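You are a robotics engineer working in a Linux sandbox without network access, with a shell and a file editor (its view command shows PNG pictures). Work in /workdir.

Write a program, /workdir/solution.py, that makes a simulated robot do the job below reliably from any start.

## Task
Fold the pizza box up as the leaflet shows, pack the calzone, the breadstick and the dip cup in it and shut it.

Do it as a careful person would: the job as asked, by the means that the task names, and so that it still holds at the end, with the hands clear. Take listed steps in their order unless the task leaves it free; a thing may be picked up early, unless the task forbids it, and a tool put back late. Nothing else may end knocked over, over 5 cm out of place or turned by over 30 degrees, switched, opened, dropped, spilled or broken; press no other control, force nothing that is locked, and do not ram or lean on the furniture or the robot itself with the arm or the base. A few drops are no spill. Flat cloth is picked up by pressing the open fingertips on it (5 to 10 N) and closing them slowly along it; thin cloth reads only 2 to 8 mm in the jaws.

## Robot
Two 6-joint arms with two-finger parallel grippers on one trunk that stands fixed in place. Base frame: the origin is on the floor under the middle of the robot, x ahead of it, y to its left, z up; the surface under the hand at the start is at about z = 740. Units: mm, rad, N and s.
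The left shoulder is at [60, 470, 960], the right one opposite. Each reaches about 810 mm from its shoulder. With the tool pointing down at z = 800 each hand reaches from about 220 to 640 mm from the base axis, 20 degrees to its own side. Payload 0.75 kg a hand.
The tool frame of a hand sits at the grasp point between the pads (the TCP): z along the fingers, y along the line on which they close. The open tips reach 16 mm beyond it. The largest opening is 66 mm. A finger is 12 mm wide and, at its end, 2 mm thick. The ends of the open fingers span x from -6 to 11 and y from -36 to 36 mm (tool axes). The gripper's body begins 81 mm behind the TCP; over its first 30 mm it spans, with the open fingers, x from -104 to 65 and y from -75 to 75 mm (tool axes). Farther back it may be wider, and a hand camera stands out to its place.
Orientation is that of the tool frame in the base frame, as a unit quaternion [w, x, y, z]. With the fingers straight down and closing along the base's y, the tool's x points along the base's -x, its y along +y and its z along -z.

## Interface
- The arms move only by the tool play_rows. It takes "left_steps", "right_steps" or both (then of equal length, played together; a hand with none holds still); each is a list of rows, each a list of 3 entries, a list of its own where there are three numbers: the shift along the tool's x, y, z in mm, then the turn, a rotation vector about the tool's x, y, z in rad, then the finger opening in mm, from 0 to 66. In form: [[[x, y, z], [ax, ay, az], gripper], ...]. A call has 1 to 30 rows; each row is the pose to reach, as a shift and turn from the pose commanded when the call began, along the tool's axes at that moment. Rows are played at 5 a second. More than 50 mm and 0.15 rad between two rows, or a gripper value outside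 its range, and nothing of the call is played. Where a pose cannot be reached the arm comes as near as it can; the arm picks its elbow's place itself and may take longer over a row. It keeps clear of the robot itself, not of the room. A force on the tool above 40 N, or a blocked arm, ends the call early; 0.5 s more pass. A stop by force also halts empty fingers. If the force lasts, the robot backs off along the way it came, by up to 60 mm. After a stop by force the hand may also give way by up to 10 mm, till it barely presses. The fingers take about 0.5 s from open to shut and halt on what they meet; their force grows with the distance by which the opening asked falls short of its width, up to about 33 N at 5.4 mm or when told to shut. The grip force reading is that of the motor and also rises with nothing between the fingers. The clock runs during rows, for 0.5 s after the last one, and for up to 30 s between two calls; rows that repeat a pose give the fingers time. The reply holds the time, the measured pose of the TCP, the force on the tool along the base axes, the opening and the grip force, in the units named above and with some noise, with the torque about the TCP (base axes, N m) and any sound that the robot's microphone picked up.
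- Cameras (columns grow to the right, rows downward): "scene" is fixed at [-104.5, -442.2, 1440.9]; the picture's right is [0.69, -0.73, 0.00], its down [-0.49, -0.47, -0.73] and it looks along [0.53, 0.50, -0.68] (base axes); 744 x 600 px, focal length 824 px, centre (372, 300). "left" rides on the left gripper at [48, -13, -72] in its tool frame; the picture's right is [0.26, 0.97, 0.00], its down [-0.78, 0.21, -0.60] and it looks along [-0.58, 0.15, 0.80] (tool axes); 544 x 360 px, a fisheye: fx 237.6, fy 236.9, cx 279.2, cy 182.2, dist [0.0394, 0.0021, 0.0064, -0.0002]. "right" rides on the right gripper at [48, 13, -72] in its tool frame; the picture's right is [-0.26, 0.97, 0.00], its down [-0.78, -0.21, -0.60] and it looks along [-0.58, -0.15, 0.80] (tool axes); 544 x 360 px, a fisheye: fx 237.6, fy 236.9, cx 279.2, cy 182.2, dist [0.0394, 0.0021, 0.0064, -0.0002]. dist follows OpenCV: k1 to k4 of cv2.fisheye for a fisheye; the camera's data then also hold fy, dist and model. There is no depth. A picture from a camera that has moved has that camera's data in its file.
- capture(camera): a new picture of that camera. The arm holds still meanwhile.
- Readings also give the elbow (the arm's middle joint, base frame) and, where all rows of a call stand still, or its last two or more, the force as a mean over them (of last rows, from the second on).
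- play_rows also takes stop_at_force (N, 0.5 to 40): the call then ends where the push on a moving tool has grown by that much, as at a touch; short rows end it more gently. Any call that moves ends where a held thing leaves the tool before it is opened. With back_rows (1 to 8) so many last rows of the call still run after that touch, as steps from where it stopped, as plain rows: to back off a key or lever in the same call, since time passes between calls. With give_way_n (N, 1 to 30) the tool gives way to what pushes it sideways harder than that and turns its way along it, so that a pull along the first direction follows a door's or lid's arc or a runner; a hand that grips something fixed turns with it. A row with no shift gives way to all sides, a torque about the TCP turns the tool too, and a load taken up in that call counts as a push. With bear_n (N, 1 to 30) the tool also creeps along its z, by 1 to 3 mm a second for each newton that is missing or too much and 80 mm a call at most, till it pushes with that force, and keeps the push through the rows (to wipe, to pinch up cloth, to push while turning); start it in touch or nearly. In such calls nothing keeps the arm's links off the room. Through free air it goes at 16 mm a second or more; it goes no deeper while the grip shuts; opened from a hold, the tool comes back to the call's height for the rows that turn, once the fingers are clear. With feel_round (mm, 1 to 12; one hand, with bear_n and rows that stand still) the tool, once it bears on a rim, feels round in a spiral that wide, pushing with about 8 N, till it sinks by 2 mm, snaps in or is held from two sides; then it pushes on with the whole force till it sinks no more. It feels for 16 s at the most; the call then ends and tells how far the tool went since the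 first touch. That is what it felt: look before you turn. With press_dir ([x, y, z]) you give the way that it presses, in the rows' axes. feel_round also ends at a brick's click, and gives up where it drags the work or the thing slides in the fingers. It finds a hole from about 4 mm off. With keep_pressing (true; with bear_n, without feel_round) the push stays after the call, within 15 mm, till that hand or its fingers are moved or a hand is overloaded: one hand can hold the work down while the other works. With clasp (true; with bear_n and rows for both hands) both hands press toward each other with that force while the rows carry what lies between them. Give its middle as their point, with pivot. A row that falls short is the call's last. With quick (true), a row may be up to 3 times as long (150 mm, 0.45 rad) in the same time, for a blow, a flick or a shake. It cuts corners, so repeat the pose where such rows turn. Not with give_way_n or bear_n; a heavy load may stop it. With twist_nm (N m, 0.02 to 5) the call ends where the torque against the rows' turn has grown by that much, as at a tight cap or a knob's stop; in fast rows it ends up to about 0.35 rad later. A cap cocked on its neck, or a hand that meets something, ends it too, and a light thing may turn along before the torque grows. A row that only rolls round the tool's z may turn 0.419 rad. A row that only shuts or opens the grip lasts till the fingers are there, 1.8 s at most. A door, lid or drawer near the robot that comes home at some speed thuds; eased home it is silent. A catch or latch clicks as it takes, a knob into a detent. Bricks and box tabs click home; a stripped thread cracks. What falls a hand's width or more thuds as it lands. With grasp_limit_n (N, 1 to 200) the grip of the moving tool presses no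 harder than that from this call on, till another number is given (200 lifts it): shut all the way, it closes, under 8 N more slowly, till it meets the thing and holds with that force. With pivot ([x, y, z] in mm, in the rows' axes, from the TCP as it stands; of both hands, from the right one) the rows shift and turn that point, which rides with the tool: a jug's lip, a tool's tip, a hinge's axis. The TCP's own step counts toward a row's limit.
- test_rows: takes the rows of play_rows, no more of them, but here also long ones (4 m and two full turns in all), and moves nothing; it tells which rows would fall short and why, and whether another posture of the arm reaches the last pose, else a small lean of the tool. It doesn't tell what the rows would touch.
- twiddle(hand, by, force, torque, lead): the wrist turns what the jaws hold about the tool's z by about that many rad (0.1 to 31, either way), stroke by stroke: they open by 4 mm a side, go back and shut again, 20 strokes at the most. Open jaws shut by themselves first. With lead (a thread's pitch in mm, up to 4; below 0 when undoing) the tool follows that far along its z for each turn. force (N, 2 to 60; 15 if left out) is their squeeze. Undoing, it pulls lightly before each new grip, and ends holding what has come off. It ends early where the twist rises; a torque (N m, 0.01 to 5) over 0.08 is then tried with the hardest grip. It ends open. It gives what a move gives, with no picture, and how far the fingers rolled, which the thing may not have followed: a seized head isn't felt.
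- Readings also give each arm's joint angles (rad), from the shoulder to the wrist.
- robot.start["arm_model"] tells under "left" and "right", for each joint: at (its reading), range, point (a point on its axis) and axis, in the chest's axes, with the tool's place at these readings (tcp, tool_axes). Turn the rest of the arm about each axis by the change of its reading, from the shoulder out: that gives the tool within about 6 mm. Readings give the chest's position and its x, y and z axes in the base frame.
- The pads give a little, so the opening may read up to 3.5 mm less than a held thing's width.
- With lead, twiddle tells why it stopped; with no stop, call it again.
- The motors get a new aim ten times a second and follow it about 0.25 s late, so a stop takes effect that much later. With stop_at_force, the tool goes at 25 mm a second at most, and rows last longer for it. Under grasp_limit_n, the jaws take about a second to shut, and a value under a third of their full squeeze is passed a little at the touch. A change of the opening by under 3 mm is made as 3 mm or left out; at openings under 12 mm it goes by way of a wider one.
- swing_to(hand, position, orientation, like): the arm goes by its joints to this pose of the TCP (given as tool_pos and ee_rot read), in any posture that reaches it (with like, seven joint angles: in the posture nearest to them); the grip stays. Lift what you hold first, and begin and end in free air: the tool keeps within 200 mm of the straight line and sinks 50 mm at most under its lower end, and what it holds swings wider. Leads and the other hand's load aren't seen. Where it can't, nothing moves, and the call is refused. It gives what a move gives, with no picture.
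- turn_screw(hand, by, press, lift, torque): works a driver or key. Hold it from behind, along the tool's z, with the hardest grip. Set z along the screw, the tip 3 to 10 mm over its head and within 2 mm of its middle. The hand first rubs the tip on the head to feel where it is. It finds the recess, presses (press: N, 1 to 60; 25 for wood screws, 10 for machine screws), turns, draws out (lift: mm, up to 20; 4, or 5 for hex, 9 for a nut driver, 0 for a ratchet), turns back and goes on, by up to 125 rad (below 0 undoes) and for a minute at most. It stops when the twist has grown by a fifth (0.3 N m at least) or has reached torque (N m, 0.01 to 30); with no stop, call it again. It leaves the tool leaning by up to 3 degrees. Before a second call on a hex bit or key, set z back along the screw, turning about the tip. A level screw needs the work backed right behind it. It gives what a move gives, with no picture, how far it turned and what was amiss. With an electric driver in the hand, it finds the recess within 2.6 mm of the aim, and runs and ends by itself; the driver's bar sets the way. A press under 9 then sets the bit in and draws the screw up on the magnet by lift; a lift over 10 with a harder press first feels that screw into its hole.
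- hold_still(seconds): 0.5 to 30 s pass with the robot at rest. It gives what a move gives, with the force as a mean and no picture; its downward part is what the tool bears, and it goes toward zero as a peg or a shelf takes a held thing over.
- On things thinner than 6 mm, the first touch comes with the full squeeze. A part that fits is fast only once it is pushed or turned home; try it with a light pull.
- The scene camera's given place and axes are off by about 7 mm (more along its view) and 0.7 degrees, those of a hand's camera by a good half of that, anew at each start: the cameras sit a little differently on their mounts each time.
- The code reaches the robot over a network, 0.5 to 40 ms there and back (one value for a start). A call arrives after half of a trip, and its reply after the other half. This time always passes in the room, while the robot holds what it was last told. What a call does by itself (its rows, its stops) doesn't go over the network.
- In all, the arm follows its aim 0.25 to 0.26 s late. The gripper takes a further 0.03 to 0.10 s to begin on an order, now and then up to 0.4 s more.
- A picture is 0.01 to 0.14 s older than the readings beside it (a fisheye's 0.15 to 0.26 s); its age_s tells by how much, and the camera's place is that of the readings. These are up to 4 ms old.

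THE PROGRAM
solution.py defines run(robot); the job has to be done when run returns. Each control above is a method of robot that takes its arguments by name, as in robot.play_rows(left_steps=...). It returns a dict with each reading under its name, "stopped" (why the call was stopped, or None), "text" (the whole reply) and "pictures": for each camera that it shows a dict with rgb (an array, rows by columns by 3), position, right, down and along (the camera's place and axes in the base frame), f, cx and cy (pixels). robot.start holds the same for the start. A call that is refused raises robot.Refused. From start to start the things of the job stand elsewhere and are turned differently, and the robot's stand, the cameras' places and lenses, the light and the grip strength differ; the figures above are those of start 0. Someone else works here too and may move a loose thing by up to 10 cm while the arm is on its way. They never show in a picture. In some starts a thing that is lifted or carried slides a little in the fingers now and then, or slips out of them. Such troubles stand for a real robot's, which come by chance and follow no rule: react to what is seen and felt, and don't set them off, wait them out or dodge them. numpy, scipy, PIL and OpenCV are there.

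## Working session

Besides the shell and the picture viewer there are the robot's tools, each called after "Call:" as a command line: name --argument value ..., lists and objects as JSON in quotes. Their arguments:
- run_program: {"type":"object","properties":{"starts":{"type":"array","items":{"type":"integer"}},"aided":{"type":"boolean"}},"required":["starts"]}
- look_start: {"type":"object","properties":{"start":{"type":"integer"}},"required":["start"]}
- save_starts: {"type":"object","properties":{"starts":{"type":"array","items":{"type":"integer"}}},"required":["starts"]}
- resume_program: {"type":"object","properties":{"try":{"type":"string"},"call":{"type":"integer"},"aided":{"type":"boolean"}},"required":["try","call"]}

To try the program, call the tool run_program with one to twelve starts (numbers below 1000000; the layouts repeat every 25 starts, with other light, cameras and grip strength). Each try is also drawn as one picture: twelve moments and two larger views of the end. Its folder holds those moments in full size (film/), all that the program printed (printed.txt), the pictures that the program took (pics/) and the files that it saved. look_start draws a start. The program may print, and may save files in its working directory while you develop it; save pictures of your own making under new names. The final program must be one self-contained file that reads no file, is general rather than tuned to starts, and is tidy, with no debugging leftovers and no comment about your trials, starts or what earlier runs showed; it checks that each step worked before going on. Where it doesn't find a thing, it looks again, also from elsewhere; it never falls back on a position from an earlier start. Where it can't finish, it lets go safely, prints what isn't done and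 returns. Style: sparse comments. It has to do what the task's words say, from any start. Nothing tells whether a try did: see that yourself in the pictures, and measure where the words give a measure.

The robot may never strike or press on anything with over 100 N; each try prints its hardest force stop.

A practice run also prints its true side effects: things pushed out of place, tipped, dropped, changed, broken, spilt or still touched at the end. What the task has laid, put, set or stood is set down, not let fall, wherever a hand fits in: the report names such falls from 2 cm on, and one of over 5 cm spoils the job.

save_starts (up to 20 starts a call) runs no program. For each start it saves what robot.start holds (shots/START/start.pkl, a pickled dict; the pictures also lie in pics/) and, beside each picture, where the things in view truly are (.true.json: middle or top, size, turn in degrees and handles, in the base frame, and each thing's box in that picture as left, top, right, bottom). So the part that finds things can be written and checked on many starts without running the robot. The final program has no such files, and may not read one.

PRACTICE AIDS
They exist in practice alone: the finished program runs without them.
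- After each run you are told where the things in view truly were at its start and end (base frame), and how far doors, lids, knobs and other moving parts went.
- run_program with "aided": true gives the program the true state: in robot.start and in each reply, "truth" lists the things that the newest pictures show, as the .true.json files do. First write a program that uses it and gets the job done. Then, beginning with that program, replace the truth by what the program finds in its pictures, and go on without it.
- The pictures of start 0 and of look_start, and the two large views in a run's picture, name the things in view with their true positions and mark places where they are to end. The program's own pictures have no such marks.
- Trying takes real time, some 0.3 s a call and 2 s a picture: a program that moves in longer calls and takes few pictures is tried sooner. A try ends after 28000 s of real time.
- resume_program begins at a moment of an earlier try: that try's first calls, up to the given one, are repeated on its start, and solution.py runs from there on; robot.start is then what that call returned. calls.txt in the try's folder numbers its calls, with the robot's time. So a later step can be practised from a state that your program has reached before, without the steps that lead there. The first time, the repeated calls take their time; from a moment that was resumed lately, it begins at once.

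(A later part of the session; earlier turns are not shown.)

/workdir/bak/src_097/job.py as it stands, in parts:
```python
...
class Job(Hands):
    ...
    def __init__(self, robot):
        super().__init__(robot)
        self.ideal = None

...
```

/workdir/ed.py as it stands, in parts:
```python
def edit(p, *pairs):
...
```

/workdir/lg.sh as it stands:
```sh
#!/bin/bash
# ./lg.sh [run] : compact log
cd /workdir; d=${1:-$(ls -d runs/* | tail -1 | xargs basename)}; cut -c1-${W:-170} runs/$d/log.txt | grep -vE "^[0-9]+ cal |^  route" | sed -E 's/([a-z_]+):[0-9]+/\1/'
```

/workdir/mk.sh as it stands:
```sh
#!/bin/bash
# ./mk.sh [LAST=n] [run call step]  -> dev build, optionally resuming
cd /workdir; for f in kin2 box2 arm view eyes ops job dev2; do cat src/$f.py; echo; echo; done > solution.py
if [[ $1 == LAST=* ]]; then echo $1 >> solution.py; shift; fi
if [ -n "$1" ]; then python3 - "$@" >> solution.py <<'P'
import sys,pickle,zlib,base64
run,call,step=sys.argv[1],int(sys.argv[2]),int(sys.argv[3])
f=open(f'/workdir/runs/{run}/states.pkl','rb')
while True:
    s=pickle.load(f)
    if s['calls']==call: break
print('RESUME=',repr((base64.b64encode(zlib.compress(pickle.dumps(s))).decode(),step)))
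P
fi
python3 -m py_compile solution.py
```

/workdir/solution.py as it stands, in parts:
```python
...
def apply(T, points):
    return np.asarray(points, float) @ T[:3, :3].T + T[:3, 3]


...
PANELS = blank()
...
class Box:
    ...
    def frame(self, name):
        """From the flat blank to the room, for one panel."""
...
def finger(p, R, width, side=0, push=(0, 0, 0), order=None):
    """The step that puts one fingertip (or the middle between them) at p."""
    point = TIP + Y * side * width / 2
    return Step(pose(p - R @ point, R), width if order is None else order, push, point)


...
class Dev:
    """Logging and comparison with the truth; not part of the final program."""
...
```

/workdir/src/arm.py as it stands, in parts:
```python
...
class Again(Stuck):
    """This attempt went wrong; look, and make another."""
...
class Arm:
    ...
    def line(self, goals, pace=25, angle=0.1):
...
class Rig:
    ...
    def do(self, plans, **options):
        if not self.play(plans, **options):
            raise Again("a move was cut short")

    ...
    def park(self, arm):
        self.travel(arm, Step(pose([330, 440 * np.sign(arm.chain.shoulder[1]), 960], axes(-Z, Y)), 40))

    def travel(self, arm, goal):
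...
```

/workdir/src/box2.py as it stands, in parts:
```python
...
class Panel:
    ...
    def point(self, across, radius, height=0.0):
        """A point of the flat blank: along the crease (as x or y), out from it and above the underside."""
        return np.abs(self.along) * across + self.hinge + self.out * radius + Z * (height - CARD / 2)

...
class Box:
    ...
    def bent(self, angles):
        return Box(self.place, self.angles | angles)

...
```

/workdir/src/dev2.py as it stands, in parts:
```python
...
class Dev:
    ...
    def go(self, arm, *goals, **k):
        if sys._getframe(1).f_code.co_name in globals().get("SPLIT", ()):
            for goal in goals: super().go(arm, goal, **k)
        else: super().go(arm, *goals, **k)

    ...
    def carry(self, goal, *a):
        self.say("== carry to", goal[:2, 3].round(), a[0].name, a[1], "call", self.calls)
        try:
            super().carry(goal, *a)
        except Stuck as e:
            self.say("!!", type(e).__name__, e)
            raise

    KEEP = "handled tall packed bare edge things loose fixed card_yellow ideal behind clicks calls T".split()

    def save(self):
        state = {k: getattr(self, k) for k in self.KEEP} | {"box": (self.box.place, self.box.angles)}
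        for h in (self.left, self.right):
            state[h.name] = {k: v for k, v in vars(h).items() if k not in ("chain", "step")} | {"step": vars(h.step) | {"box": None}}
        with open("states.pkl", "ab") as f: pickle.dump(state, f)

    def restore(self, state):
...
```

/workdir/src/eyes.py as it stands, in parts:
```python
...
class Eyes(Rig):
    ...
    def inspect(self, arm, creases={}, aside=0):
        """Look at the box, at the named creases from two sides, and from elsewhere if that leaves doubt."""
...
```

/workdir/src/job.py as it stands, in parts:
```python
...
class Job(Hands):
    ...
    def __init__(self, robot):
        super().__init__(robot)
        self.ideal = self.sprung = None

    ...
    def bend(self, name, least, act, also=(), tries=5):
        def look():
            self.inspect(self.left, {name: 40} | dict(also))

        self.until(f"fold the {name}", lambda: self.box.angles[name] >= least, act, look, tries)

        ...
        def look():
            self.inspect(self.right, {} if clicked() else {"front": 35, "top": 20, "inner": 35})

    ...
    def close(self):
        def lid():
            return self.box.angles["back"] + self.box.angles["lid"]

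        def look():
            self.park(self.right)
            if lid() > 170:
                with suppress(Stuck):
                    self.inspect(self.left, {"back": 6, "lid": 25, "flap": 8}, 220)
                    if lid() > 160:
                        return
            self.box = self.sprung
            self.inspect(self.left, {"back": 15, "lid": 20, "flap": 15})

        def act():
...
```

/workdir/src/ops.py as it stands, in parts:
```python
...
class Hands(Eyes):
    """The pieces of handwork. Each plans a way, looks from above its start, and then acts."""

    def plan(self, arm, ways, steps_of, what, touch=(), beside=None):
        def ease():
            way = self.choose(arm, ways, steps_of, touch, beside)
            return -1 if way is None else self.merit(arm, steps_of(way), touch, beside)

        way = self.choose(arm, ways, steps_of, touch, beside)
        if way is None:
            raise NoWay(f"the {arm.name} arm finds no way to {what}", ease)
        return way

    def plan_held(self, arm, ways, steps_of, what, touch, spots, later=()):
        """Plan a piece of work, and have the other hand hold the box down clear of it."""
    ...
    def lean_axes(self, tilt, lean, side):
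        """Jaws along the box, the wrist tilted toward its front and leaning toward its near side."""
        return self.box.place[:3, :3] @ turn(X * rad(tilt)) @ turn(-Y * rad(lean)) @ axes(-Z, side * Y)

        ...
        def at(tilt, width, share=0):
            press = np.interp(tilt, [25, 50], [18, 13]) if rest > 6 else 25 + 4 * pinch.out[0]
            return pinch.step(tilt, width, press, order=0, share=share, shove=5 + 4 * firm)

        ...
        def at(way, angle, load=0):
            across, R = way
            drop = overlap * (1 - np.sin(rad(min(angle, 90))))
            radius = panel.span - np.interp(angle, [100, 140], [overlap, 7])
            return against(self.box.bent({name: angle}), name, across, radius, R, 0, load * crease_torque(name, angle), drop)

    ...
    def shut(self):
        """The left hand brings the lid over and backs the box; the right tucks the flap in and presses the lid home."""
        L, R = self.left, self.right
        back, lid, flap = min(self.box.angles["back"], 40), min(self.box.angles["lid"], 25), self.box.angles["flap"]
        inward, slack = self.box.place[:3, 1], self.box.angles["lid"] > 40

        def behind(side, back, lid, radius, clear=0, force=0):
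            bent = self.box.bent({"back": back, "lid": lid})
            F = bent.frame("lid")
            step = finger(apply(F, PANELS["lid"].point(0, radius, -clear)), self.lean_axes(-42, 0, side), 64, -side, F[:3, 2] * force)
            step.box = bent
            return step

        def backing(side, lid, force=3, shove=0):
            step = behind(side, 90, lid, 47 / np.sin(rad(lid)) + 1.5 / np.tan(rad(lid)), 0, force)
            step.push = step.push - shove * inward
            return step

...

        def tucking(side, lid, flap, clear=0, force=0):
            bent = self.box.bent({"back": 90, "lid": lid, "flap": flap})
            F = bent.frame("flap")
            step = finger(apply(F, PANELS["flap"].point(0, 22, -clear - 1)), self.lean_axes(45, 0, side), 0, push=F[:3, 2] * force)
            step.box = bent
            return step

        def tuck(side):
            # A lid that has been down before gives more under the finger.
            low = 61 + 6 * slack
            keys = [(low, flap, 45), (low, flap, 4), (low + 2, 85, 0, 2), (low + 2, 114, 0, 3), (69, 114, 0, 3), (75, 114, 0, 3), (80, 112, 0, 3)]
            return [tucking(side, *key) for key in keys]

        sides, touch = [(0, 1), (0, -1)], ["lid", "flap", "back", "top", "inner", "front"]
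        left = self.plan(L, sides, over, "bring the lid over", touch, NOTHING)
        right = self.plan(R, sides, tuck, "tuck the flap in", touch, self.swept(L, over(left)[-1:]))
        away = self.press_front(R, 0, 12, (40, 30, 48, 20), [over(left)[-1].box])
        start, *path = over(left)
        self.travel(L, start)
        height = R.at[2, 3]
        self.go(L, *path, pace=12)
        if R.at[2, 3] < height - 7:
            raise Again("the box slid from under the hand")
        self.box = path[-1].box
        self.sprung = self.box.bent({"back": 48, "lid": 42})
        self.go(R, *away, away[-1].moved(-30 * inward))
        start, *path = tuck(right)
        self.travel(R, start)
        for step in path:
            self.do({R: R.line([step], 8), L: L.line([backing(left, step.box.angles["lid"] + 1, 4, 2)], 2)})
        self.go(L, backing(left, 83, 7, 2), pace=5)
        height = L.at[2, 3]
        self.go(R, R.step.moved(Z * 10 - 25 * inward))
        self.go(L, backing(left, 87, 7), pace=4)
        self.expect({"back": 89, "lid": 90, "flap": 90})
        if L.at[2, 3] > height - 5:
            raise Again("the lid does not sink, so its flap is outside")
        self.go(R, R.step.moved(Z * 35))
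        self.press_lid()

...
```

```bash
cd /workdir && cat ed.py && python3 - <<'P'
from ed import edit
edit('src/ops.py',
 ('''        inward, slack = self.box.place[:3, 1], self.box.angles["lid"] > 40
''','''        inward = self.box.place[:3, 1]
'''),
 ('''        def tucking(side, lid, flap, clear=0, force=0):''','''        def tucking(side, lid, flap, radius, clear=0, force=0):'''),
 ('''PANELS["flap"].point(0, 22, -clear - 1)''','''PANELS["flap"].point(0, radius, -clear - 1)'''),
 ('''            low = 61 + 6 * slack
            keys = [(low, flap, 45), (low, flap, 4), (low + 2, 85, 0, 2), (low + 2, 114, 0, 3), (69, 114, 0, 3), (75, 114, 0, 3), (80, 112, 0, 3)]
''','''            low = 66 if self.lid_was_down else 61
            keys = [(low, flap, 30, 45), (low, flap, 30, 4), (low + 2, 85, 30, 0, 2), (low + 2, 114, 30, 0, 3),
                    (69, 114, 28, 0, 3), (75, 114, 26, 0, 3), (80, 112, 22, 0, 3)]
'''),
 ('''        height = R.at[2, 3]
        self.go(L, *path, pace=12)
''','''        height = R.at[2, 3]
        self.sprung = {"back": 52, "lid": 48, "flap": flap}
        self.go(L, *path, pace=12)
'''),
 ('''        self.sprung = self.box.bent({"back": 48, "lid": 42})
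''',''),
 ('''        self.travel(R, start)
        for step in path:
            self.do({R: R.line([step], 8), L: L.line([backing(left, step.box.angles["lid"] + 1, 4, 2)], 2)})
''','''        self.travel(R, start)
        self.lid_was_down = True
        for step in path:
            self.do({R: R.line([step], 8), L: L.line([backing(left, step.box.angles["lid"] + 1, 4, 2)], 2)})
            if R.at[2, 3] > step.T[2, 3] + 10:
                raise Again("the flap has caught on the front wall")
'''),
 ('''    """The pieces of handwork. Each plans a way, looks from above its start, and then acts."""
''','''    """The pieces of handwork. Each plans a way, looks from above its start, and then acts."""

    def __init__(self, robot):
        super().__init__(robot)
        self.sprung, self.lid_was_down = {}, False
'''))
edit('src/job.py',
 ('self.ideal = self.sprung = None','self.ideal = None'),
 ('''        def look():
            self.park(self.right)
            if lid() > 170:''','''        def look():
            box = self.box
            self.park(self.right)
            if lid() > 170:'''),
 ('''            self.box = self.sprung
            self.inspect(self.left, {"back": 15, "lid": 20, "flap": 15})
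''','''            self.box = box.bent(self.sprung)
            self.inspect(self.left, {"back": 8, "lid": 20, "flap": 15})
'''),
 ('''            self.sprung = self.box
''',''))
P
cat src/eyes.py
```

```text
def edit(p, *pairs):
    s=open(p).read()
    for a,b in pairs:
        if isinstance(a,tuple):
            i=s.index(a[0]); j=s.index(a[1],i) if a[1] else len(s); s=s[:i]+b+s[j:]
        else:
            assert a in s,(p,a); s=s.replace(a,b)
    open(p,'w').write(s)
READING_ERRORS = np.tile([0.025, 0.02, 0.02, 0.05, 0.05, 0.05, 5, 5, 5, 0.008, 0.008, 0.008], 2)
SURVEY = [(0, 0, 350, 0), (90, -110, 250, 60), (90, 110, 300, 130), (-110, 120, 230, 180),
          (-120, -20, 330, 240), (-60, -130, 240, 300), (20, 30, 200, 200)]
BOARD = 10
FOOD = {"dip cup": ((54, 54), (-26, 46)), "calzone": ((86, 48), (-30, -27)), "breadstick": ((103, 28), (40, 0))}


class Item(namedtuple("Item", "foot heading size misfit")):
    def balls(self):
        """Spheres that cover the thing, as rows of centre and radius."""
        along = turn(Z * rad(self.heading))[:, 0] * (self.size[0] - self.size[1])
        return np.array([(*(self.foot + s * along + Z * 10), self.size[1] / 2) for s in np.linspace(-0.5, 0.5, 5)])


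class Eyes(Rig):
    """Keeps track of the box and of the table around it, through the hand cameras."""

    def __init__(self, robot):
        super().__init__(robot)
        self.bare = np.full(GROUND.shape[:2], 0.6)
        self.edge, self.things, self.tall = 0, np.empty((0, 3)), np.zeros(GROUND.shape[:2], bool)
        self.fixed, self.card_yellow, self.seen, self.handled = {}, 60, None, set()

    def snap(self, arm):
        return View(self.robot.capture(camera=arm.name)["pictures"][arm.name], arm, self.other(arm))

    def view(self, arm, points, eye, roll=None):
        """A picture of the points from near the given place, past the fingers."""
        target, home = points.mean(0), np.array([380, 0.5 * arm.chain.shoulder[1], max(eye[2], 980)]) - eye
        other = self.other(arm)
        centres, radii = other.balls(other.aim, other.step.width)
        ways = []
        for pull in (0, 50, 100, 170, 250):
            at = eye + home * pull / max(np.linalg.norm(home), 250)
            rays, to_arm = points - at, centres - at
            rays /= np.linalg.norm(rays, axis=1)[:, None]
            unhidden = np.all(np.sum(to_arm ** 2, 1) - (rays @ to_arm.T) ** 2 > radii ** 2, 1)
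            for spin in range(0, 360, 20):
                for aside in (0, -22, 22):
                    R = axes(target - at, Y) @ turn(Z * rad(spin)) @ turn(X * rad(aside)) @ turn(Y * rad(11))
                    x, y, z = (rays @ R).T
                    seen = np.mean(unhidden & (np.abs(deg(np.arctan2(-x, z)) - 11) < 18) & (np.abs(y) < 0.8))
                    twist = gap(pose(R=R), arm.step.T)[1] / 12 if roll is None else abs((spin - roll + 180) % 360 - 180) / 60
                    ways.append((pull / 250 + abs(aside) / 200 + twist - seen, Step(pose(at - R @ arm.eye, R), 66)))
        step = self.choose(arm, ways, lambda step: [step], beside=None if np.any(other.step.push) else NOTHING)
        if step is None:
            raise Stuck(f"the {arm.name} arm finds no place to look from")
        self.travel(arm, step)
        return self.snap(arm)

    def map_table(self, view):
        """Note where the table is bare, and from that its front edge and the things on it."""
        pale = (view.clear > 0) & (view.bright > 90) & (view.yellow < 25) & (view.red < 25)
        if pale.sum() < 500:
            return
        tint = np.median(view.yellow[pale]) + np.interp(view.bright, [80, 170], [20, 13])
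        table = (view.yellow < tint) & (view.red < tint + 6) & (view.bright > 48)
        shown = view.open * (1 - cv2.dilate(view.silhouette(self.box), np.ones((11, 11), np.uint8)))
        pixels = view.project(GROUND)
        steep = np.linalg.norm(GROUND - view.camera[:3, 3], axis=2) < 2.1 * (view.camera[2, 3] - TABLE)
        self.bare += 0.4 * steep * (sample(shown, pixels) > 0.99) * (sample(table.astype(np.float32), pixels) - self.bare)
        ahead = np.abs(GROUND[0, :, 1] - 150) < 300
        self.edge = GROUND[np.argmin(np.cumsum(np.mean(self.bare[:, ahead] - 0.55, 1))), 0, 0] + 4
        self.list_things()

    def list_things(self):
        taken = ((self.bare < 0.3) & (GROUND[..., 0] > self.edge + 20) | self.tall).astype(np.uint8)
        for contour in cv2.findContours(cv2.morphologyEx(taken, cv2.MORPH_CLOSE, np.ones((3, 3), np.uint8)),
                                        cv2.RETR_EXTERNAL, cv2.CHAIN_APPROX_NONE)[0]:
            cv2.fillPoly(taken, [contour], 1)
        taken = cv2.morphologyEx(cv2.morphologyEx(taken, cv2.MORPH_OPEN, np.ones((3, 3), np.uint8)), cv2.MORPH_CLOSE, np.ones((5, 5), np.uint8))
        heights = np.minimum(10 * cv2.distanceTransform(taken, cv2.DIST_L2, 3) - 8 + 30 * self.tall, 28)[taken > 0]
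        self.things = GROUND[taken > 0]
        self.loose = np.column_stack([self.things[:, :2], TABLE + heights, np.full(len(heights), 7)])[::2]

    def find_blank(self, view, guess, shift, yaw):
        box = guess.varied(search([view], guess, spread(shift, yaw), rounds=12, crowd=150))
        fit = view.fit(box, spread(25, 8, 25, 6), radii=(24, 18, 12, 8, 5, 3, 3))
        return fit if fit.hits > 40 and fit.share > 0.8 else None

    def adjust(self, sights):
        """Solve for the blank's place and the errors of both arms' readings; returns the worst misfit."""
        def misfits(x):
            place, rows = pose([x[0], x[1], TABLE], turn(Z * x[2])), []
            for view, fit in sights:
                errors = x[3:].reshape(2, 12)[int(view.arm is self.right)]
                D = inv(place) @ view.placed(errors[:6], errors[6:]) @ inv(view.camera) @ fit.box.place
                noise = np.linalg.cholesky(0.3 * fit.covariance[:6, :6] + np.diag([0.6, 0.6, 0.6, 0.12, 0.12, 0.12]) ** 2)
                rows.append(np.linalg.solve(noise, np.r_[D[:3, 3], deg(turn_of(D[:3, :3]))]))
            return np.array(rows)

        first = sights[-1][1].box
        x = least_squares(lambda x: np.r_[misfits(x).ravel(), x[3:] / READING_ERRORS],
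                          np.r_[first.place[:2, 3], rad(first.yaw), 0 * READING_ERRORS], x_scale=np.r_[9, 9, 0.03, READING_ERRORS]).x
        self.box = Box(pose([x[0], x[1], TABLE], turn(Z * x[2])))
        for arm, errors in zip((self.left, self.right), x[3:].reshape(2, 12)):
            arm.correct(errors[:6], errors[6:])
        return np.linalg.norm(misfits(x), axis=1).max()

    def survey(self, arm, sights):
        """Add one hand's pictures of the flat blank to the sights; tells whether they are enough and agree."""
        self.park(self.other(arm))
        before, misfit = len(sights), 0
        for spin in (0, 100):
            for dx, dy, height, roll in SURVEY:
                points = apply(self.box.place, RIM[::6])
                points = points[points[:, 0] > 280]
                points = points[np.argsort(np.linalg.norm(points - arm.chain.shoulder, axis=1))[:70]]
                out = (points.mean(0) - arm.chain.shoulder) * [1, 1, 0]
                above = arm.chain.shoulder * [1, 1, 0] + out * min(1, 450 / np.linalg.norm(out))
                above[0] = max(above[0], 350)
                view = self.view(arm, points, above + [dx, dy, TABLE + height], roll + spin)
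                fit = self.find_blank(view, self.box, 25, 6) or self.find_blank(view, self.box, 90, 30)
                if fit:
                    sights.append((view, fit))
                    misfit = self.adjust(sights)
                if len(sights) - before == len(SURVEY) or misfit > 7:
                    return misfit <= 7
        return len(sights) - before >= 4

    def calibrate(self):
        """Find the flat blank, and learn from many views of it where the hands truly are."""
        self.box = Box(pose([400, 100, TABLE]))
        for _ in range(5):
            sights = []
            if self.survey(self.left, sights) and self.survey(self.right, sights):
                for view, _ in sights:
                    view.camera = view.placed(view.arm.offset, view.arm.mount)
                    self.map_table(view)
                self.card_yellow = np.median([view.level for view, _ in sights if view.arm is self.right])
                return
        raise Stuck("the flat box is not found")

    def track(self, views, creases={}, shift=4, yaw=1.5):
        """Fit the box to pictures; creases tells by how much those just worked on may be off."""
        creases = {name: 2.5 for name, angle in self.box.angles.items() if abs(angle) > 5} | creases
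        sigma = spread(shift, yaw, creases={name: off for name, off in creases.items() if name not in self.fixed})
        x = search(views, self.box, sigma, self.seen, crowd=110 + 2 * shift) if sigma.max() > 5 else None
        fits = [view.fit(self.box, sigma, x) for view in views]
        if sigma[6:].max() > 10:
            fits = [view.fit(self.box, sigma, x) for view, x in zip(views, rescan(views, self.box, sigma, fits))]
        return merged(self.box, fits, sigma)

    def glance(self, arm):
        """Check the box's place from where the hand is."""
        fit = self.track([self.snap(arm)])
        if fit.share < 0.7 and fit.shown > 15 or fit.stray > 0.18:
            self.inspect(arm)
        elif fit.hits > 25:
            self.box = Box(fit.box.on_table().place, self.box.angles)

    def inspect(self, arm, creases={}, aside=0):
        """Look at the box, at the named creases from two sides, and from elsewhere if that leaves doubt."""
        names = [name for name in creases if creases[name] > 10 and name not in self.fixed]
        points = np.vstack([apply(self.box.frame(name), PANELS[name].rim[::2]) for name in names or ["base"]])
        points = np.vstack([points, apply(self.box.place, PANELS["base"].rim[::8])])
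        _, y, z = apply(inv(self.box.place), points).mean(0) * [0, 0.8, 1] + [0, aside, 270 - aside / 2.5]
        views, fits, count = [], [], 2 if names else 1
        for eye, enough in (((-110, y, z), 0.88), ((90, y - 20, z + 10), 0.85), ((-90, y + 70, z + 90), 0.8),
                            ((80, y - 90, z + 110), 0.75), ((-40, y - 40, z + 140), 0.7)):
            views.append(self.view(arm, points, apply(self.box.place, eye)))
            if len(views) < count:
                continue
            for shift in (8, 60 if len(views) == count else 120):
                fit = self.track(views[-count:], creases, shift, 1 + shift / 3)
                if fit.hits > 35 * count and fit.stray < 0.18:
                    fits.append((fit, views[-1]))
                fit, source = max(fits, key=lambda found: found[0].share, default=(None, None))
                if fit and fit.share > enough:
                    self.seen = self.box = fit.box.on_table()
                    self.map_table(source)
                    return
        raise Stuck("the box is not recognised")

    def footing(self, view, pixels):
        """The height of what a thing with this outline lies on: the box's floor, the board or the table."""
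        if np.abs(apply(inv(self.box.place), view.on_plane(pixels.mean(0), TABLE + 15))[:2]).max() < 85:
            return TABLE + CARD
        inside = cv2.fillConvexPoly(np.ones(view.red.shape, np.uint8), pixels.astype(np.int32), 0)
        ring = (np.abs(cv2.distanceTransform(inside, cv2.DIST_L2, 3) - 7) < 3) & (view.open > 0)
        return TABLE + BOARD * (np.mean(view.red[ring] > 0.35 * self.card_yellow) > 0.4)

    def paleness(self, view, pixels):
        """By how much an outline's inside is too pale for crust, as brightly lit card is."""
        inside = cv2.fillConvexPoly(np.zeros(view.red.shape, np.uint8), pixels.astype(np.int32), 1)
        return 2.5 * max(0, 1.29 - np.median(view.yellow[inside > 0]) / self.card_yellow)

    def find_food(self, view, foot=None, tolerance=0.18):
        """The calzone, the breadstick and the cup, as far as the picture shows them whole."""
        found, box = {}, view.silhouette(self.box)
        lid = (view.red > 0.4 * self.card_yellow + 3.5 * np.maximum(view.yellow - 4, 0)) & (view.bright > 110)
        crust = (view.yellow > 1.17 * self.card_yellow) & (view.yellow + view.red > 2.05 * self.card_yellow)
        for mask, height in ((lid, 25), (crust, 9)):
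            blobs = cv2.morphologyEx(mask.astype(np.uint8), cv2.MORPH_CLOSE, np.ones((3, 3), np.uint8))
            blobs = cv2.morphologyEx(blobs, cv2.MORPH_OPEN, np.ones((5, 5), np.uint8))
            for contour in cv2.findContours(blobs, cv2.RETR_EXTERNAL, cv2.CHAIN_APPROX_NONE)[0]:
                pixels = cv2.convexHull(contour)[:, 0].astype(float)
                if len(pixels) < 6 or sample(view.open, pixels[None]).min() < 0.5:
                    continue
                level = foot or self.footing(view, pixels)
                outline = view.on_plane(pixels, level + height)[:, :2].astype(np.float32)
                m = cv2.moments(outline)
                heading = 0.5 * np.arctan2(2 * m["mu11"], m["mu20"] - m["mu02"])
                R = turn(Z * heading)[:2, :2]
                low, high = (outline @ R).min(0), (outline @ R).max(0)
                middle = cv2.minEnclosingCircle(outline)[0] if mask is lid else R @ (low + high) / 2
                if np.linalg.norm(middle - view.camera[:2, 3]) > 300 or middle[0] < self.edge or middle[1] < -420:
                    continue
                doubt = 0 if mask is lid else self.paleness(view, pixels)
                on_box = sample(box, pixels.mean(0)[None, None]).any()
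                for name, (size, _) in FOOD.items():
                    misfit = np.abs(((high - low) / size - 1) * [1, 0.6]).max() + doubt + (on_box and name not in self.handled)
                    if (name == "dip cup") == (mask is lid) and misfit < (found[name].misfit if name in found else tolerance):
                        found[name] = Item(np.r_[middle, level], deg(heading), np.array(size), misfit)
        return found
```

```bash
cd /workdir && sed -i 's/KEEP = "handled/KEEP = "sprung lid_was_down handled/' src/dev2.py && ./mk.sh 109_start347 512 8 && echo 'MAXCALL=700' >> solution.py
```

```text
(no output)
```

Call:
resume_program --try "runs/109_start347" --call 512 --aided true

```text
start 347: the program ran to its end; ended at 1237 s after 39 calls; force stops 0; side effects: none; picture: runs/110_start347/film.png
truly, at the start (base frame, mm): pizza box middle [489.0, 179.0, 741.0], turned 12.0 degrees; calzone middle [532.0, -199.0, 761.0], turned -77.0 degrees; pizza box inside top [488.0, 181.0, 743.0], turned 12.0 degrees; breadstick middle [616.0, -189.0, 760.0], turned -90.0 degrees; dip cup middle [695.0, -181.0, 762.0], turned -74.0 degrees; pizza box left side middle [379.0, 156.0, 741.0], turned to 0.0 degrees (shut 90.0, open 0.0); pizza box left front ear middle [403.0, 41.0, 741.0], turned to -0.0 degrees (shut 90.0, open 0.0); pizza box left back ear middle [355.0, 270.0, 741.0], turned to 0.0 degrees (shut 90.0, open 0.0); pizza box front wall middle [513.0, 64.0, 741.0], turned to -0.0 degrees (shut 90.0, open 0.0); pizza box wall top middle [518.0, 36.0, 741.0], turned to -0.0 degrees (shut 90.0, open 0.0); pizza box back wall middle [465.0, 294.0, 741.0], turned to -0.0 degrees (shut 90.0, open 0.0); pizza box inner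 wall middle [524.0, 8.0, 741.0], turned to 0.0 degrees (shut 90.0, open 0.0); pizza box left lid wing middle [341.0, 386.0, 741.0], turned to 0.0 degrees (shut 90.0, open 0.0); pizza box right side middle [598.0, 202.0, 741.0], turned to 0.0 degrees (shut 90.0, open 0.0); pizza box right front ear middle [622.0, 87.0, 741.0], turned to -0.0 degrees (shut 90.0, open 0.0); pizza box lid middle [442.0, 403.0, 741.0], turned to 0.0 degrees (shut 90.0, open 0.0)
truly, at the end (base frame, mm): pizza box inside top [426.0, 39.0, 743.0], turned 0.0 degrees; scrap tray middle [470.0, 710.0, 751.0], turned -90.0 degrees; pizza box back wall middle [426.0, 130.0, 767.0], turned to 87.6 degrees (shut 90.0, open 0.0); pizza box lid middle [426.0, 45.0, 790.0], turned to 94.0 degrees (shut 90.0, open 0.0); pizza box left lid wing middle [343.0, 42.0, 770.0], turned to 89.2 degrees (shut 90.0, open 0.0); pizza box wall top middle [426.0, -51.0, 793.0], turned to 89.4 degrees (shut 90.0, open 0.0); pizza box left side middle [339.0, 38.0, 767.0], turned to 89.5 degrees (shut 90.0, open 0.0); serving board middle [616.0, -190.0, 745.0], turned -84.0 degrees; pizza box front wall middle [426.0, -54.0, 767.0], turned to 89.4 degrees (shut 90.0, open 0.0)
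truly, parts that move: pizza box left side turns from 90 (shut) to 0 (open) degrees: 0 at the start, 0 to 163 on the way, 89.5 at the end; pizza box left front ear turns from 90 (shut) to 0 (open) degrees: -0 at the start, -78.8 to 150.5 on the way, 89.6 at the end; pizza box left back ear turns from 90 (shut) to 0 (open) degrees: 0 at the start, -78.8 to 148.5 on the way, 89.4 at the end; pizza box front wall turns from 90 (shut) to 0 (open) degrees: -0 at the start, -7 to 90.5 on the way, 89.4 at the end; pizza box wall top turns from 90 (shut) to 0 (open) degrees: -0 at the start, -0.3 to 97.3 on the way, 89.4 at the end; pizza box back wall turns from 90 (shut) to 0 (open) degrees: -0 at the start, -1.9 to 90.5 on the way, 87.6 at the end; pizza box inner wall turns from 90 (shut) to 0 (open) degrees: 0 at the start, 0 to 110.4 on the way, 89.8 at the end; pizza box left lid wing turns from 90 (shut) to 0 (open) degrees: 0 at the start, 0 to 172 on the way, 89.2 at the end
ALL DONE
551 calls 154 s @=426,38,0 fr=89 to=89 in=90 ba=88 li=94 fl=86 ns=90 nfe=90 nbe=89 nw=89 fs=90 ffe=90 fbe=90 fw=89 cal=[399,11,754,-87,0] bre=[468,40,753,-90,0] dip=[404,88,756,0,0] ser=[616,-190,745,-84,0]
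```

```bash
cd /workdir && ./lg.sh 110_start347 | sed -E 's/ (cal|bre|dip)=\[[^]]*\]?//g' | head -40; ./mk.sh 109_start347 555 8 && echo 'MAXCALL=760
_r=Dev.restore
def _rr(self,s):
    _r(self,s); self.lid_was_down=True; self.sprung={"back":52,"lid":48,"flap":57}; self.box=self.box.bent(self.sprung)
Dev.restore=_rr' >> solution.py
```

```text
###### 8 shutting the lid call 512
516 inspect l 218/223 s6 d=[8,4] 0 ba=34/35 li=11/10
== shut the lid call 516 t 12
  plan bring the lid over [1]
  plan tuck the flap in [1]
  plan press the front wall []
518 glance r 57/61 s5 d=[7,2] 0 
  519 press_front R e[0,-3,0] F[-6,-5,2] w30.0/0 
  520 press_front R e[1,-2,-1] F[2,1,12] w30.0/0 
  524 shut L e[2,5,-3] F[-6,7,5] w65.4/0 fr=90 ba=90 li=62 nbe=90 fbe=90
  525 shut R e[1,0,3] F[9,5,-4] w30.0/0 @=429,43,0 fr=89
  527 shut R e[0,0,0] F[-7,-7,3] w0.0/26 L e[-4,-5,-2] F[-6,4,2] w65.6/1 @=425,37,0
  528 shut R e[2,-1,1] F[-8,-8,3] w0.0/26 L e[-4,-5,-1] F[-3,3,5] w65.8/0 @=426,37,0 ba=85 li=70 fl=82 nbe=89 fbe=89
  529 shut R e[7,-5,1] F[-8,-11,3] w0.0/26 L e[-3,-5,-2] F[-5,5,6] w65.8/0 li=71 fl=112
  530 shut R e[3,-2,2] F[2,-1,3] w0.0/26 L e[-3,-5,2] F[-5,4,9] w66.0/2 li=72 fl=115
  531 shut R e[3,0,3] F[2,-2,3] w0.0/26 L e[-3,-5,2] F[-7,5,11] w66.0/1 ba=86 li=77 fl=119 fw=89
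  532 shut R e[1,1,2] F[2,-1,2] w0.0/26 L e[-3,-6,3] F[-6,6,11] w66.0/2 li=80 fl=118
  533 shut L e[-3,-6,4] F[-4,5,15] w66.0/1 li=81
  534 shut R e[0,0,0] F[8,6,-6] w0.0/26 ba=87 li=89 fl=90
  535 shut L e[-4,-5,-4] F[-1,-1,6] w66.0/2 ba=88 li=92 fl=87
  536 shut R e[0,-1,-1] F[0,0,-6] w0.0/25 @=426,38,0 li=93
  plan press the lid [1]
  538 press_lid R e[-2,-2,-4] F[-2,-2,3] w0.0/26 li=94 fl=86 fbe=90
  539 press_lid L e[0,-1,1] F[0,-1,-5] w65.5/0 fs=90
  540 press_lid R e[0,1,1] F[8,5,-3] w0.0/26 nw=89
546 inspect l 358/380 s0 d=[8,4] 0 li=91/94
!! withdraw None
  547 back_off L e[2,-1,0] F[-17,4,2] w65.5/0 
  548 back_off L e[0,0,1] F[-19,4,-1] w65.5/0 
```

Call:
resume_program --try "runs/109_start347" --call 555 --aided true

```text
start 347: the program ran to its end; ended at 1793 s after 206 calls; force stops 0; side effects: none; picture: runs/111_start347/film.png
truly, at the start (base frame, mm): pizza box middle [489.0, 179.0, 741.0], turned 12.0 degrees; calzone middle [532.0, -199.0, 761.0], turned -77.0 degrees; pizza box inside top [488.0, 181.0, 743.0], turned 12.0 degrees; breadstick middle [616.0, -189.0, 760.0], turned -90.0 degrees; dip cup middle [695.0, -181.0, 762.0], turned -74.0 degrees; pizza box left side middle [379.0, 156.0, 741.0], turned to 0.0 degrees (shut 90.0, open 0.0); pizza box left front ear middle [403.0, 41.0, 741.0], turned to -0.0 degrees (shut 90.0, open 0.0); pizza box left back ear middle [355.0, 270.0, 741.0], turned to 0.0 degrees (shut 90.0, open 0.0); pizza box front wall middle [513.0, 64.0, 741.0], turned to -0.0 degrees (shut 90.0, open 0.0); pizza box wall top middle [518.0, 36.0, 741.0], turned to -0.0 degrees (shut 90.0, open 0.0); pizza box back wall middle [465.0, 294.0, 741.0], turned to -0.0 degrees (shut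 90.0, open 0.0); pizza box inner wall middle [524.0, 8.0, 741.0], turned to 0.0 degrees (shut 90.0, open 0.0); pizza box left lid wing middle [341.0, 386.0, 741.0], turned to 0.0 degrees (shut 90.0, open 0.0); pizza box right side middle [598.0, 202.0, 741.0], turned to 0.0 degrees (shut 90.0, open 0.0); pizza box right front ear middle [622.0, 87.0, 741.0], turned to -0.0 degrees (shut 90.0, open 0.0); pizza box lid middle [442.0, 403.0, 741.0], turned to 0.0 degrees (shut 90.0, open 0.0)
truly, at the end (base frame, mm): pizza box middle [447.0, 18.0, 741.0], turned 2.0 degrees; calzone middle [422.0, -7.0, 754.0], turned -85.0 degrees; pizza box inside top [447.0, 19.0, 743.0], turned 2.0 degrees; breadstick middle [491.0, 29.0, 753.0], turned -86.0 degrees; dip cup middle [423.0, 75.0, 756.0], turned 3.0 degrees; pizza box left lid wing middle [362.0, 89.0, 861.0], turned to 88.1 degrees (shut 90.0, open 0.0); pizza box lid flap middle [445.0, 68.0, 958.0], turned to 35.4 degrees (shut 90.0, open 0.0); pizza box left side middle [361.0, 14.0, 767.0], turned to 89.5 degrees (shut 90.0, open 0.0); pizza box lid middle [444.0, 112.0, 864.0], turned to 56.0 degrees (shut 90.0, open 0.0); pizza box wall top middle [451.0, -71.0, 793.0], turned to 89.7 degrees (shut 90.0, open 0.0); pizza box left back ear middle [386.0, 105.0, 767.0], turned to 87.0 degrees (shut 90.0, open 0.0); pizza box inner wall middle [451.0, -67.0, 767.0], turned to 89.5 degrees (shut 90.0, open 0.0); pizza box front wall middle [451.0, -74.0, 767.0], turned to 89.4 degrees (shut 90.0, open 0.0); pizza box back wall middle [443.0, 125.0, 762.0], turned to 52.7 degrees (shut 90.0, open 0.0); pizza box right back ear middle [502.0, 110.0, 767.0], turned to 86.7 degrees (shut 90.0, open 0.0); pizza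 box right side middle [534.0, 21.0, 767.0], turned to 89.2 degrees (shut 90.0, open 0.0)
truly, parts that move: pizza box left side turns from 90 (shut) to 0 (open) degrees: 0 at the start, 0 to 89.5 on the way, 89.5 at the end; pizza box left front ear turns from 90 (shut) to 0 (open) degrees: -0 at the start, -0 to 89.6 on the way, 89.6 at the end; pizza box left back ear turns from 90 (shut) to 0 (open) degrees: 0 at the start, 0 to 90.1 on the way, 87 at the end; pizza box front wall turns from 90 (shut) to 0 (open) degrees: -0 at the start, -0 to 89.6 on the way, 89.4 at the end; pizza box wall top turns from 90 (shut) to 0 (open) degrees: -0 at the start, -0 to 89.7 on the way, 89.7 at the end; pizza box back wall turns from 90 (shut) to 0 (open) degrees: -0 at the start, -0 to 90.5 on the way, 52.7 at the end; pizza box inner wall turns from 90 (shut) to 0 (open) degrees: 0 at the start, 0 to 89.8 on the way, 89.5 at the end; pizza box left lid wing turns from 90 (shut) to 0 (open) degrees: 0 at the start, 0 to 90.3 on the way, 88.1 at the end
!! 579 shut the lid the lid does not sink, so its flap is outside
!! 617 shut the lid the lid does not sink, so its flap is outside
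!! 655 shut the lid the lid does not sink, so its flap is outside
!! 698 shut the lid the lid does not sink, so its flap is outside
!! 736 shut the lid the lid does not sink, so its flap is outside
STUCK in shutting the lid 
761 calls 843 s @=447,18,2 fr=89 to=90 in=90 ba=53 li=56 fl=35 ns=90 nfe=90 nbe=87 nw=88 fs=89 ffe=90 fbe=87 fw=88 cal=[422,-7,754,-85,0] bre=[491,29,753,-86,0] dip=[423,75,756,3,0] ser=[616,-190,745,-84,0]
```

```bash
cd /workdir && ls runs | tail -3 && ./lg.sh 111_start347 | sed -E 's/ (cal|bre|dip)=\[[^]]*\]?//g' | head -50
```

```text
109_start347
110_start347
111_start347
###### 8 shutting the lid call 555
559 inspect l 156/249 s2 d=[6,-1] -1 ba=59/52 li=42/54 fl=57/38
559 inspect l 167/250 s2 d=[6,-2] -1 ba=52/52 li=51/54 fl=57/38
561 inspect l 258/320 s4 d=[6,1] -1 ba=53/52 li=51/54 fl=57/38
== shut the lid call 561 t 22
  plan bring the lid over [1]
  plan tuck the flap in [1]
  plan press the front wall []
563 glance r 46/51 s0 d=[7,2] 1 fl=57/38
  564 press_front R e[0,-1,0] F[-6,-5,4] w30.0/0 
  565 press_front R e[1,-1,-1] F[-4,-2,15] w30.0/0 fr=90
  568 shut L e[-1,2,-4] F[-7,7,5] w64.4/0 ba=90 li=65 nbe=90 fbe=90
  569 shut R e[0,1,4] F[8,5,-4] w30.0/0 @=432,38,1 fr=89 ba=89 li=66
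  571 shut R e[1,1,1] F[-7,-6,3] w0.0/26 L e[-3,-3,-3] F[-6,6,4] w64.3/1 @=432,35,1 ba=88 li=72
  572 shut R e[2,-1,-1] F[-7,-8,4] w0.0/25 L e[-3,-3,-3] F[-2,2,4] w64.3/0 @=432,34,1 ba=86 li=80 fl=48 nbe=89 fbe=89 di
  573 shut R e[8,-6,0] F[-6,-13,5] w0.0/26 L e[0,0,-4] F[-2,5,3] w64.6/1 @=435,37,2 li=82
  574 shut R e[8,-6,1] F[2,-4,3] w0.0/26 L e[0,0,-3] F[-4,5,6] w64.4/0
  575 shut R e[8,-4,4] F[2,-5,5] w0.0/26 L e[0,1,-4] F[-4,6,6] w64.4/0 @=434,39,1 ba=87 li=86 fw=88
  576 shut R e[7,-2,5] F[2,-3,4] w0.0/26 L e[0,1,-3] F[-2,6,5] w64.4/1 li=89 fl=40
  577 shut L e[0,1,-4] F[-2,3,6] w64.6/1 fl=36
  578 shut R e[-1,1,1] F[8,6,-6] w0.0/25 @=434,34,1 ba=88 fl=30 nbe=90 fbe=90
  579 shut L e[-2,-2,-1] F[-5,3,10] w64.8/3 ba=89 li=88
!! Again the lid does not sink, so its flap is outside
  580 back_off R e[-1,0,1] F[7,5,-6] w14.0/0 
  581 back_off R e[-2,2,0] F[8,4,-2] w14.0/0 
  582 back_off L e[0,-1,1] F[-10,4,5] w64.0/1 ba=90 li=87 fl=33
  583 back_off L e[0,-2,1] F[8,-4,-4] w63.8/0 ba=52 li=55 fl=36 nbe=87 fbe=87
589 inspect l 99/158 s6 d=[9,19] 0 ba=78/52 li=37/55 fl=90/36
589 inspect l 93/159 s4 d=[8,22] 1 ba=81/52 li=26/55 fl=90/36
592 inspect l 156/177 s2 d=[9,17] 1 ba=78/52 li=22/55 fl=69/36
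596 inspect l 163/251 s4 d=[9,2] 0 li=48/55 fl=40/36
596 inspect l 164/254 s6 d=[9,-3] -0 li=52/55 fl=37/36
598 inspect l 251/321 s3 d=[7,2] -0 li=53/55 fl=35/36
598 inspect l 253/322 s3 d=[7,1] -0 li=54/55 fl=36/36
600 inspect l 247/311 s3 d=[8,-1] 1 li=51/55 fl=50/36
== shut the lid call 600 t 174
  plan bring the lid over [1]
  plan tuck the flap in [1]
  plan press the front wall []
602 glance r 40/45 s6 d=[7,2] 0 fl=50/36
  603 press_front R e[-3,0,2] F[-6,-5,2] w30.0/0 
  604 press_front R e[-2,0,-1] F[2,2,12] w30.0/0 
  606 shut L e[-1,1,-2] F[-11,11,8] w64.6/2 @=435,33,1 to=90 ba=90 li=63 fl=41 nbe=90 nw=88 fbe=90
  607 shut R e[1,-2,2] F[8,4,-4] w30.0/0 @=436,31,1 li=65
  609 shut R e[1,-1,2] F[-7,-5,2] w0.0/25 L e[-2,-4,-2] F[-3,4,4] w63.8/1 @=435,27,1 ba=89 li=70
  610 shut R e[2,-2,1] F[-7,-8,4] w0.0/26 L e[-2,-4,-2] F[-3,4,4] w63.8/0 @=435,26,1 ba=86 li=79 fl=49 nbe=89 fbe=89 dip
  611 shut R e[8,-7,3] F[-8,-13,4] w0.0/26 L e[0,-1,-3] F[-3,6,3] w64.3/1 @=438,29,2 li=81 fl=48
  612 shut R e[9,-6,4] F[1,-5,4] w0.0/26 L e[0,-1,-2] F[-4,7,6] w64.1/1 @=438,30,2
  613 shut R e[8,-5,5] F[3,-4,5] w0.0/26 L e[1,0,-2] F[-1,4,5] w64.2/1 @=438,31,2 ba=87 li=86
  614 shut R e[7,-3,6] F[2,-3,5] w0.0/26 L e[1,0,-3] F[-2,5,5] w64.0/0 @=438,32,1 li=88 fl=41
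```

```bash
cd /workdir && cp -r src bak/src_111 && python3 - <<'P'
from ed import edit
edit('src/ops.py',
 (('        def tucking(side','        sides, touch = '),
'''        def tucking(side, lid, flap, radius, tilt, force=3):
            bent = self.box.bent({"back": 90, "lid": lid, "flap": flap})
            F = bent.frame("flap")
            step = finger(apply(F, PANELS["flap"].point(0, radius, -1)), self.lean_axes(tilt, 0, side), 0, push=F[:3, 2] * force)
            step.box = bent
            return step

        def tuck(side):
            # The finger's side takes the flap by its edge, and its tip goes on along the flap's face.
            keys = [(61, 25, 80, 15, 0), (61, 54, 70, 15, 0), (61, 74, 56, 15), (62, 98, 45, 30),
                    (63, 114, 30, 45), (69, 114, 28, 45), (75, 114, 26, 45), (80, 112, 22, 45)]
            return [tucking(side, *key) for key in keys]

'''))
P
cat > h555.sh <<'E'
cd /workdir; ./mk.sh 109_start347 555 8 && echo 'MAXCALL=590
_r=Dev.restore
def _rr(self,s):
    _r(self,s); self.sprung={"back":52,"lid":48,"flap":57}; self.box=self.box.bent(self.sprung)
Dev.restore=_rr' >> solution.py
E
chmod +x h555.sh; ./h555.sh
```

```text
(no output)
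```

Call:
resume_program --try "runs/109_start347" --call 555 --aided true

```text
start 347: the program ran to its end; ended at 1361 s after 41 calls; force stops 0; side effects: none; picture: runs/112_start347/film.png
truly, at the start (base frame, mm): pizza box middle [489.0, 179.0, 741.0], turned 12.0 degrees; calzone middle [532.0, -199.0, 761.0], turned -77.0 degrees; pizza box inside top [488.0, 181.0, 743.0], turned 12.0 degrees; breadstick middle [616.0, -189.0, 760.0], turned -90.0 degrees; dip cup middle [695.0, -181.0, 762.0], turned -74.0 degrees; pizza box left side middle [379.0, 156.0, 741.0], turned to 0.0 degrees (shut 90.0, open 0.0); pizza box left front ear middle [403.0, 41.0, 741.0], turned to -0.0 degrees (shut 90.0, open 0.0); pizza box left back ear middle [355.0, 270.0, 741.0], turned to 0.0 degrees (shut 90.0, open 0.0); pizza box front wall middle [513.0, 64.0, 741.0], turned to -0.0 degrees (shut 90.0, open 0.0); pizza box wall top middle [518.0, 36.0, 741.0], turned to -0.0 degrees (shut 90.0, open 0.0); pizza box back wall middle [465.0, 294.0, 741.0], turned to -0.0 degrees (shut 90.0, open 0.0); pizza box inner wall middle [524.0, 8.0, 741.0], turned to 0.0 degrees (shut 90.0, open 0.0); pizza box left lid wing middle [341.0, 386.0, 741.0], turned to 0.0 degrees (shut 90.0, open 0.0); pizza box right side middle [598.0, 202.0, 741.0], turned to 0.0 degrees (shut 90.0, open 0.0); pizza box right front ear middle [622.0, 87.0, 741.0], turned to -0.0 degrees (shut 90.0, open 0.0); pizza box lid middle [442.0, 403.0, 741.0], turned to 0.0 degrees (shut 90.0, open 0.0)
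truly, at the end (base frame, mm): pizza box inside top [433.0, 34.0, 743.0], turned 2.0 degrees; scrap tray middle [470.0, 710.0, 751.0], turned -90.0 degrees; pizza box back wall middle [430.0, 125.0, 767.0], turned to 87.6 degrees (shut 90.0, open 0.0); pizza box wall top middle [435.0, -56.0, 793.0], turned to 89.4 degrees (shut 90.0, open 0.0); pizza box front wall middle [435.0, -59.0, 767.0], turned to 89.4 degrees (shut 90.0, open 0.0); serving board middle [616.0, -190.0, 745.0], turned -84.0 degrees; pizza box lid middle [433.0, 39.0, 790.0], turned to 94.1 degrees (shut 90.0, open 0.0); pizza box left lid wing middle [350.0, 35.0, 770.0], turned to 88.9 degrees (shut 90.0, open 0.0)
truly, parts that move: pizza box left side turns from 90 (shut) to 0 (open) degrees: 0 at the start, 0 to 89.5 on the way, 89.5 at the end; pizza box left front ear turns from 90 (shut) to 0 (open) degrees: -0 at the start, -0 to 89.6 on the way, 89.6 at the end; pizza box left back ear turns from 90 (shut) to 0 (open) degrees: 0 at the start, 0 to 90 on the way, 89.5 at the end; pizza box front wall turns from 90 (shut) to 0 (open) degrees: -0 at the start, -0 to 89.5 on the way, 89.4 at the end; pizza box wall top turns from 90 (shut) to 0 (open) degrees: -0 at the start, -0 to 89.4 on the way, 89.4 at the end; pizza box back wall turns from 90 (shut) to 0 (open) degrees: -0 at the start, -0 to 90.5 on the way, 87.6 at the end; pizza box inner wall turns from 90 (shut) to 0 (open) degrees: 0 at the start, 0 to 89.8 on the way, 89.8 at the end; pizza box left lid wing turns from 90 (shut) to 0 (open) degrees: 0 at the start, 0 to 89 on the way, 88.9 at the end
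ALL DONE
596 calls 148 s @=433,32,2 fr=89 to=89 in=90 ba=88 li=94 fl=86 ns=90 nfe=90 nbe=90 nw=89 fs=90 ffe=90 fbe=90 fw=89 cal=[407,5,754,-86,0] bre=[476,38,753,-88,0] dip=[410,84,756,2,0] ser=[616,-190,745,-84,0]
```

```bash
cd /workdir && ./lg.sh | sed -E 's/ (cal|bre|dip)=\[[^]]*\]?//g' | head -40
```

```text
###### 8 shutting the lid call 555
559 inspect l 152/248 s2 d=[6,0] -1 ba=61/52 li=41/54 fl=57/38
559 inspect l 153/250 s2 d=[6,-2] -1 ba=58/52 li=44/54 fl=57/38
561 inspect l 261/319 s4 d=[6,3] -0 ba=52/52 li=54/54 fl=57/38
== shut the lid call 561 t 20
  plan bring the lid over [1]
  plan tuck the flap in [1]
  plan press the front wall []
563 glance r 53/64 s5 d=[7,2] 1 fl=57/38
  564 press_front R e[0,-1,0] F[-7,-5,4] w30.0/0 
  565 press_front R e[1,-1,-1] F[-1,-2,15] w30.0/0 fr=90
  568 shut L e[-1,2,-4] F[-7,6,4] w64.4/1 @=433,41,1 ba=90 li=65 nbe=90 fbe=90
  569 shut R e[0,0,3] F[9,5,-5] w30.0/0 @=433,38,1 fr=89 ba=89 li=66
  571 shut R e[0,0,2] F[-8,-7,1] w0.0/26 L e[-4,-6,-3] F[-2,2,3] w64.2/0 @=431,31,1 ba=88 li=67 nbe=89 fbe=89
  572 shut R e[1,-8,-5] F[-10,-12,0] w0.0/26 L e[-3,-6,-3] F[-2,4,6] w64.4/0 @=433,30,2 ba=86 li=68 fl=59
  573 shut R e[2,-6,-9] F[13,7,-8] w0.0/26 L e[-3,-6,1] F[-4,6,10] w64.8/2 @=434,30,2 ba=88 li=63 fl=97 nbe=90
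  574 shut R e[2,-5,-10] F[11,5,-8] w0.0/26 L e[-2,-8,5] F[-7,8,12] w64.8/2 @=434,28,2 ba=90 li=57 fl=112 fbe=90
  575 shut R e[2,-1,0] F[3,-2,1] w0.0/26 L e[-2,-9,9] F[-5,4,14] w65.0/2 @=434,28,1 li=59 fl=114
  576 shut R e[1,0,0] F[3,-1,0] w0.0/26 L e[-2,-9,10] F[-5,5,15] w65.5/4 ba=88 li=67 fl=113 nbe=89 fbe=89
  577 shut R e[0,1,1] F[3,-1,0] w0.0/26 L e[-1,-9,10] F[-5,6,16] w65.8/5 ba=86 li=73 fl=112
  578 shut L e[-1,-9,10] F[-1,2,15] w66.0/6 li=75 fl=114
  579 shut R e[0,1,0] F[10,5,-6] w0.0/26 @=433,31,1 ba=87 li=89 fl=90
  580 shut L e[-5,-5,-3] F[1,-4,5] w64.7/2 ba=88 li=93 fl=87
  581 shut R e[1,0,0] F[-1,1,-6] w0.0/26 @=433,32,1
  plan press the lid [1]
  583 press_lid R e[-2,-1,-2] F[2,1,3] w0.0/26 @=433,32,2 li=94 fl=86 fs=90
  584 press_lid L e[1,-2,2] F[1,0,-4] w64.2/0 nbe=90 fbe=90
  585 press_lid R e[-1,2,-1] F[9,6,-5] w0.0/26 
591 inspect l 342/379 s0 d=[9,5] -0 li=90/94
!! withdraw None
  592 back_off L e[1,0,-1] F[-15,3,1] w64.2/0 
  593 back_off L e[0,-1,-1] F[-16,2,0] w64.2/0 
```

```bash
cd /workdir && python3 - <<'P'
from ed import edit
edit('src/ops.py',
 (('        def tucking(side','        sides, touch = '),
'''        def tucking(side, lid, flap, radius, force=0, clear=0, tilt=45):
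            bent = self.box.bent({"back": 90, "lid": lid, "flap": flap})
            F = bent.frame("flap")
            step = finger(apply(F, PANELS["flap"].point(0, radius, -clear - 1)), self.lean_axes(tilt, 0, side), 0, push=F[:3, 2] * force)
            step.box = bent
            return step

        def tuck(side):
            # A failed go may have flattened the flap; the finger's side then bends it again by its edge.
            edge = [(61, 25, 80), (61, 54, 70), (61, 74, 56, 3), (61, 98, 45, 3), (61, 118, 40, 3), (61, 85, 52), (61, 54, 70), (61, 25, 80)]
            face = [(61, flap, 30, 0, 45), (61, flap, 30, 0, 4), (63, 85, 30, 2), (63, 114, 30, 3), (69, 114, 28, 3), (75, 114, 26, 3), (80, 112, 22, 3)]
            return [tucking(side, *key, tilt=20) for key in edge if tried] + [tucking(side, *key) for key in face]

'''),
 ('''        back, lid, flap = min(self.box.angles["back"], 40), min(self.box.angles["lid"], 25), self.box.angles["flap"]
        inward = self.box.place[:3, 1]
''','''        back, lid, flap = min(self.box.angles["back"], 40), min(self.box.angles["lid"], 25), max(self.box.angles["flap"], 55)
        inward, tried = self.box.place[:3, 1], bool(self.sprung)
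'''),
 ('''        self.lid_was_down = True
''',''),
 ('self.sprung, self.lid_was_down = {}, False','self.sprung = {}'))
P
sed -i 's/KEEP = "sprung lid_was_down handled/KEEP = "sprung handled/' src/dev2.py; sed -i 's/MAXCALL=590/MAXCALL=610/' h555.sh; ./h555.sh
```

```text
(no output)
```

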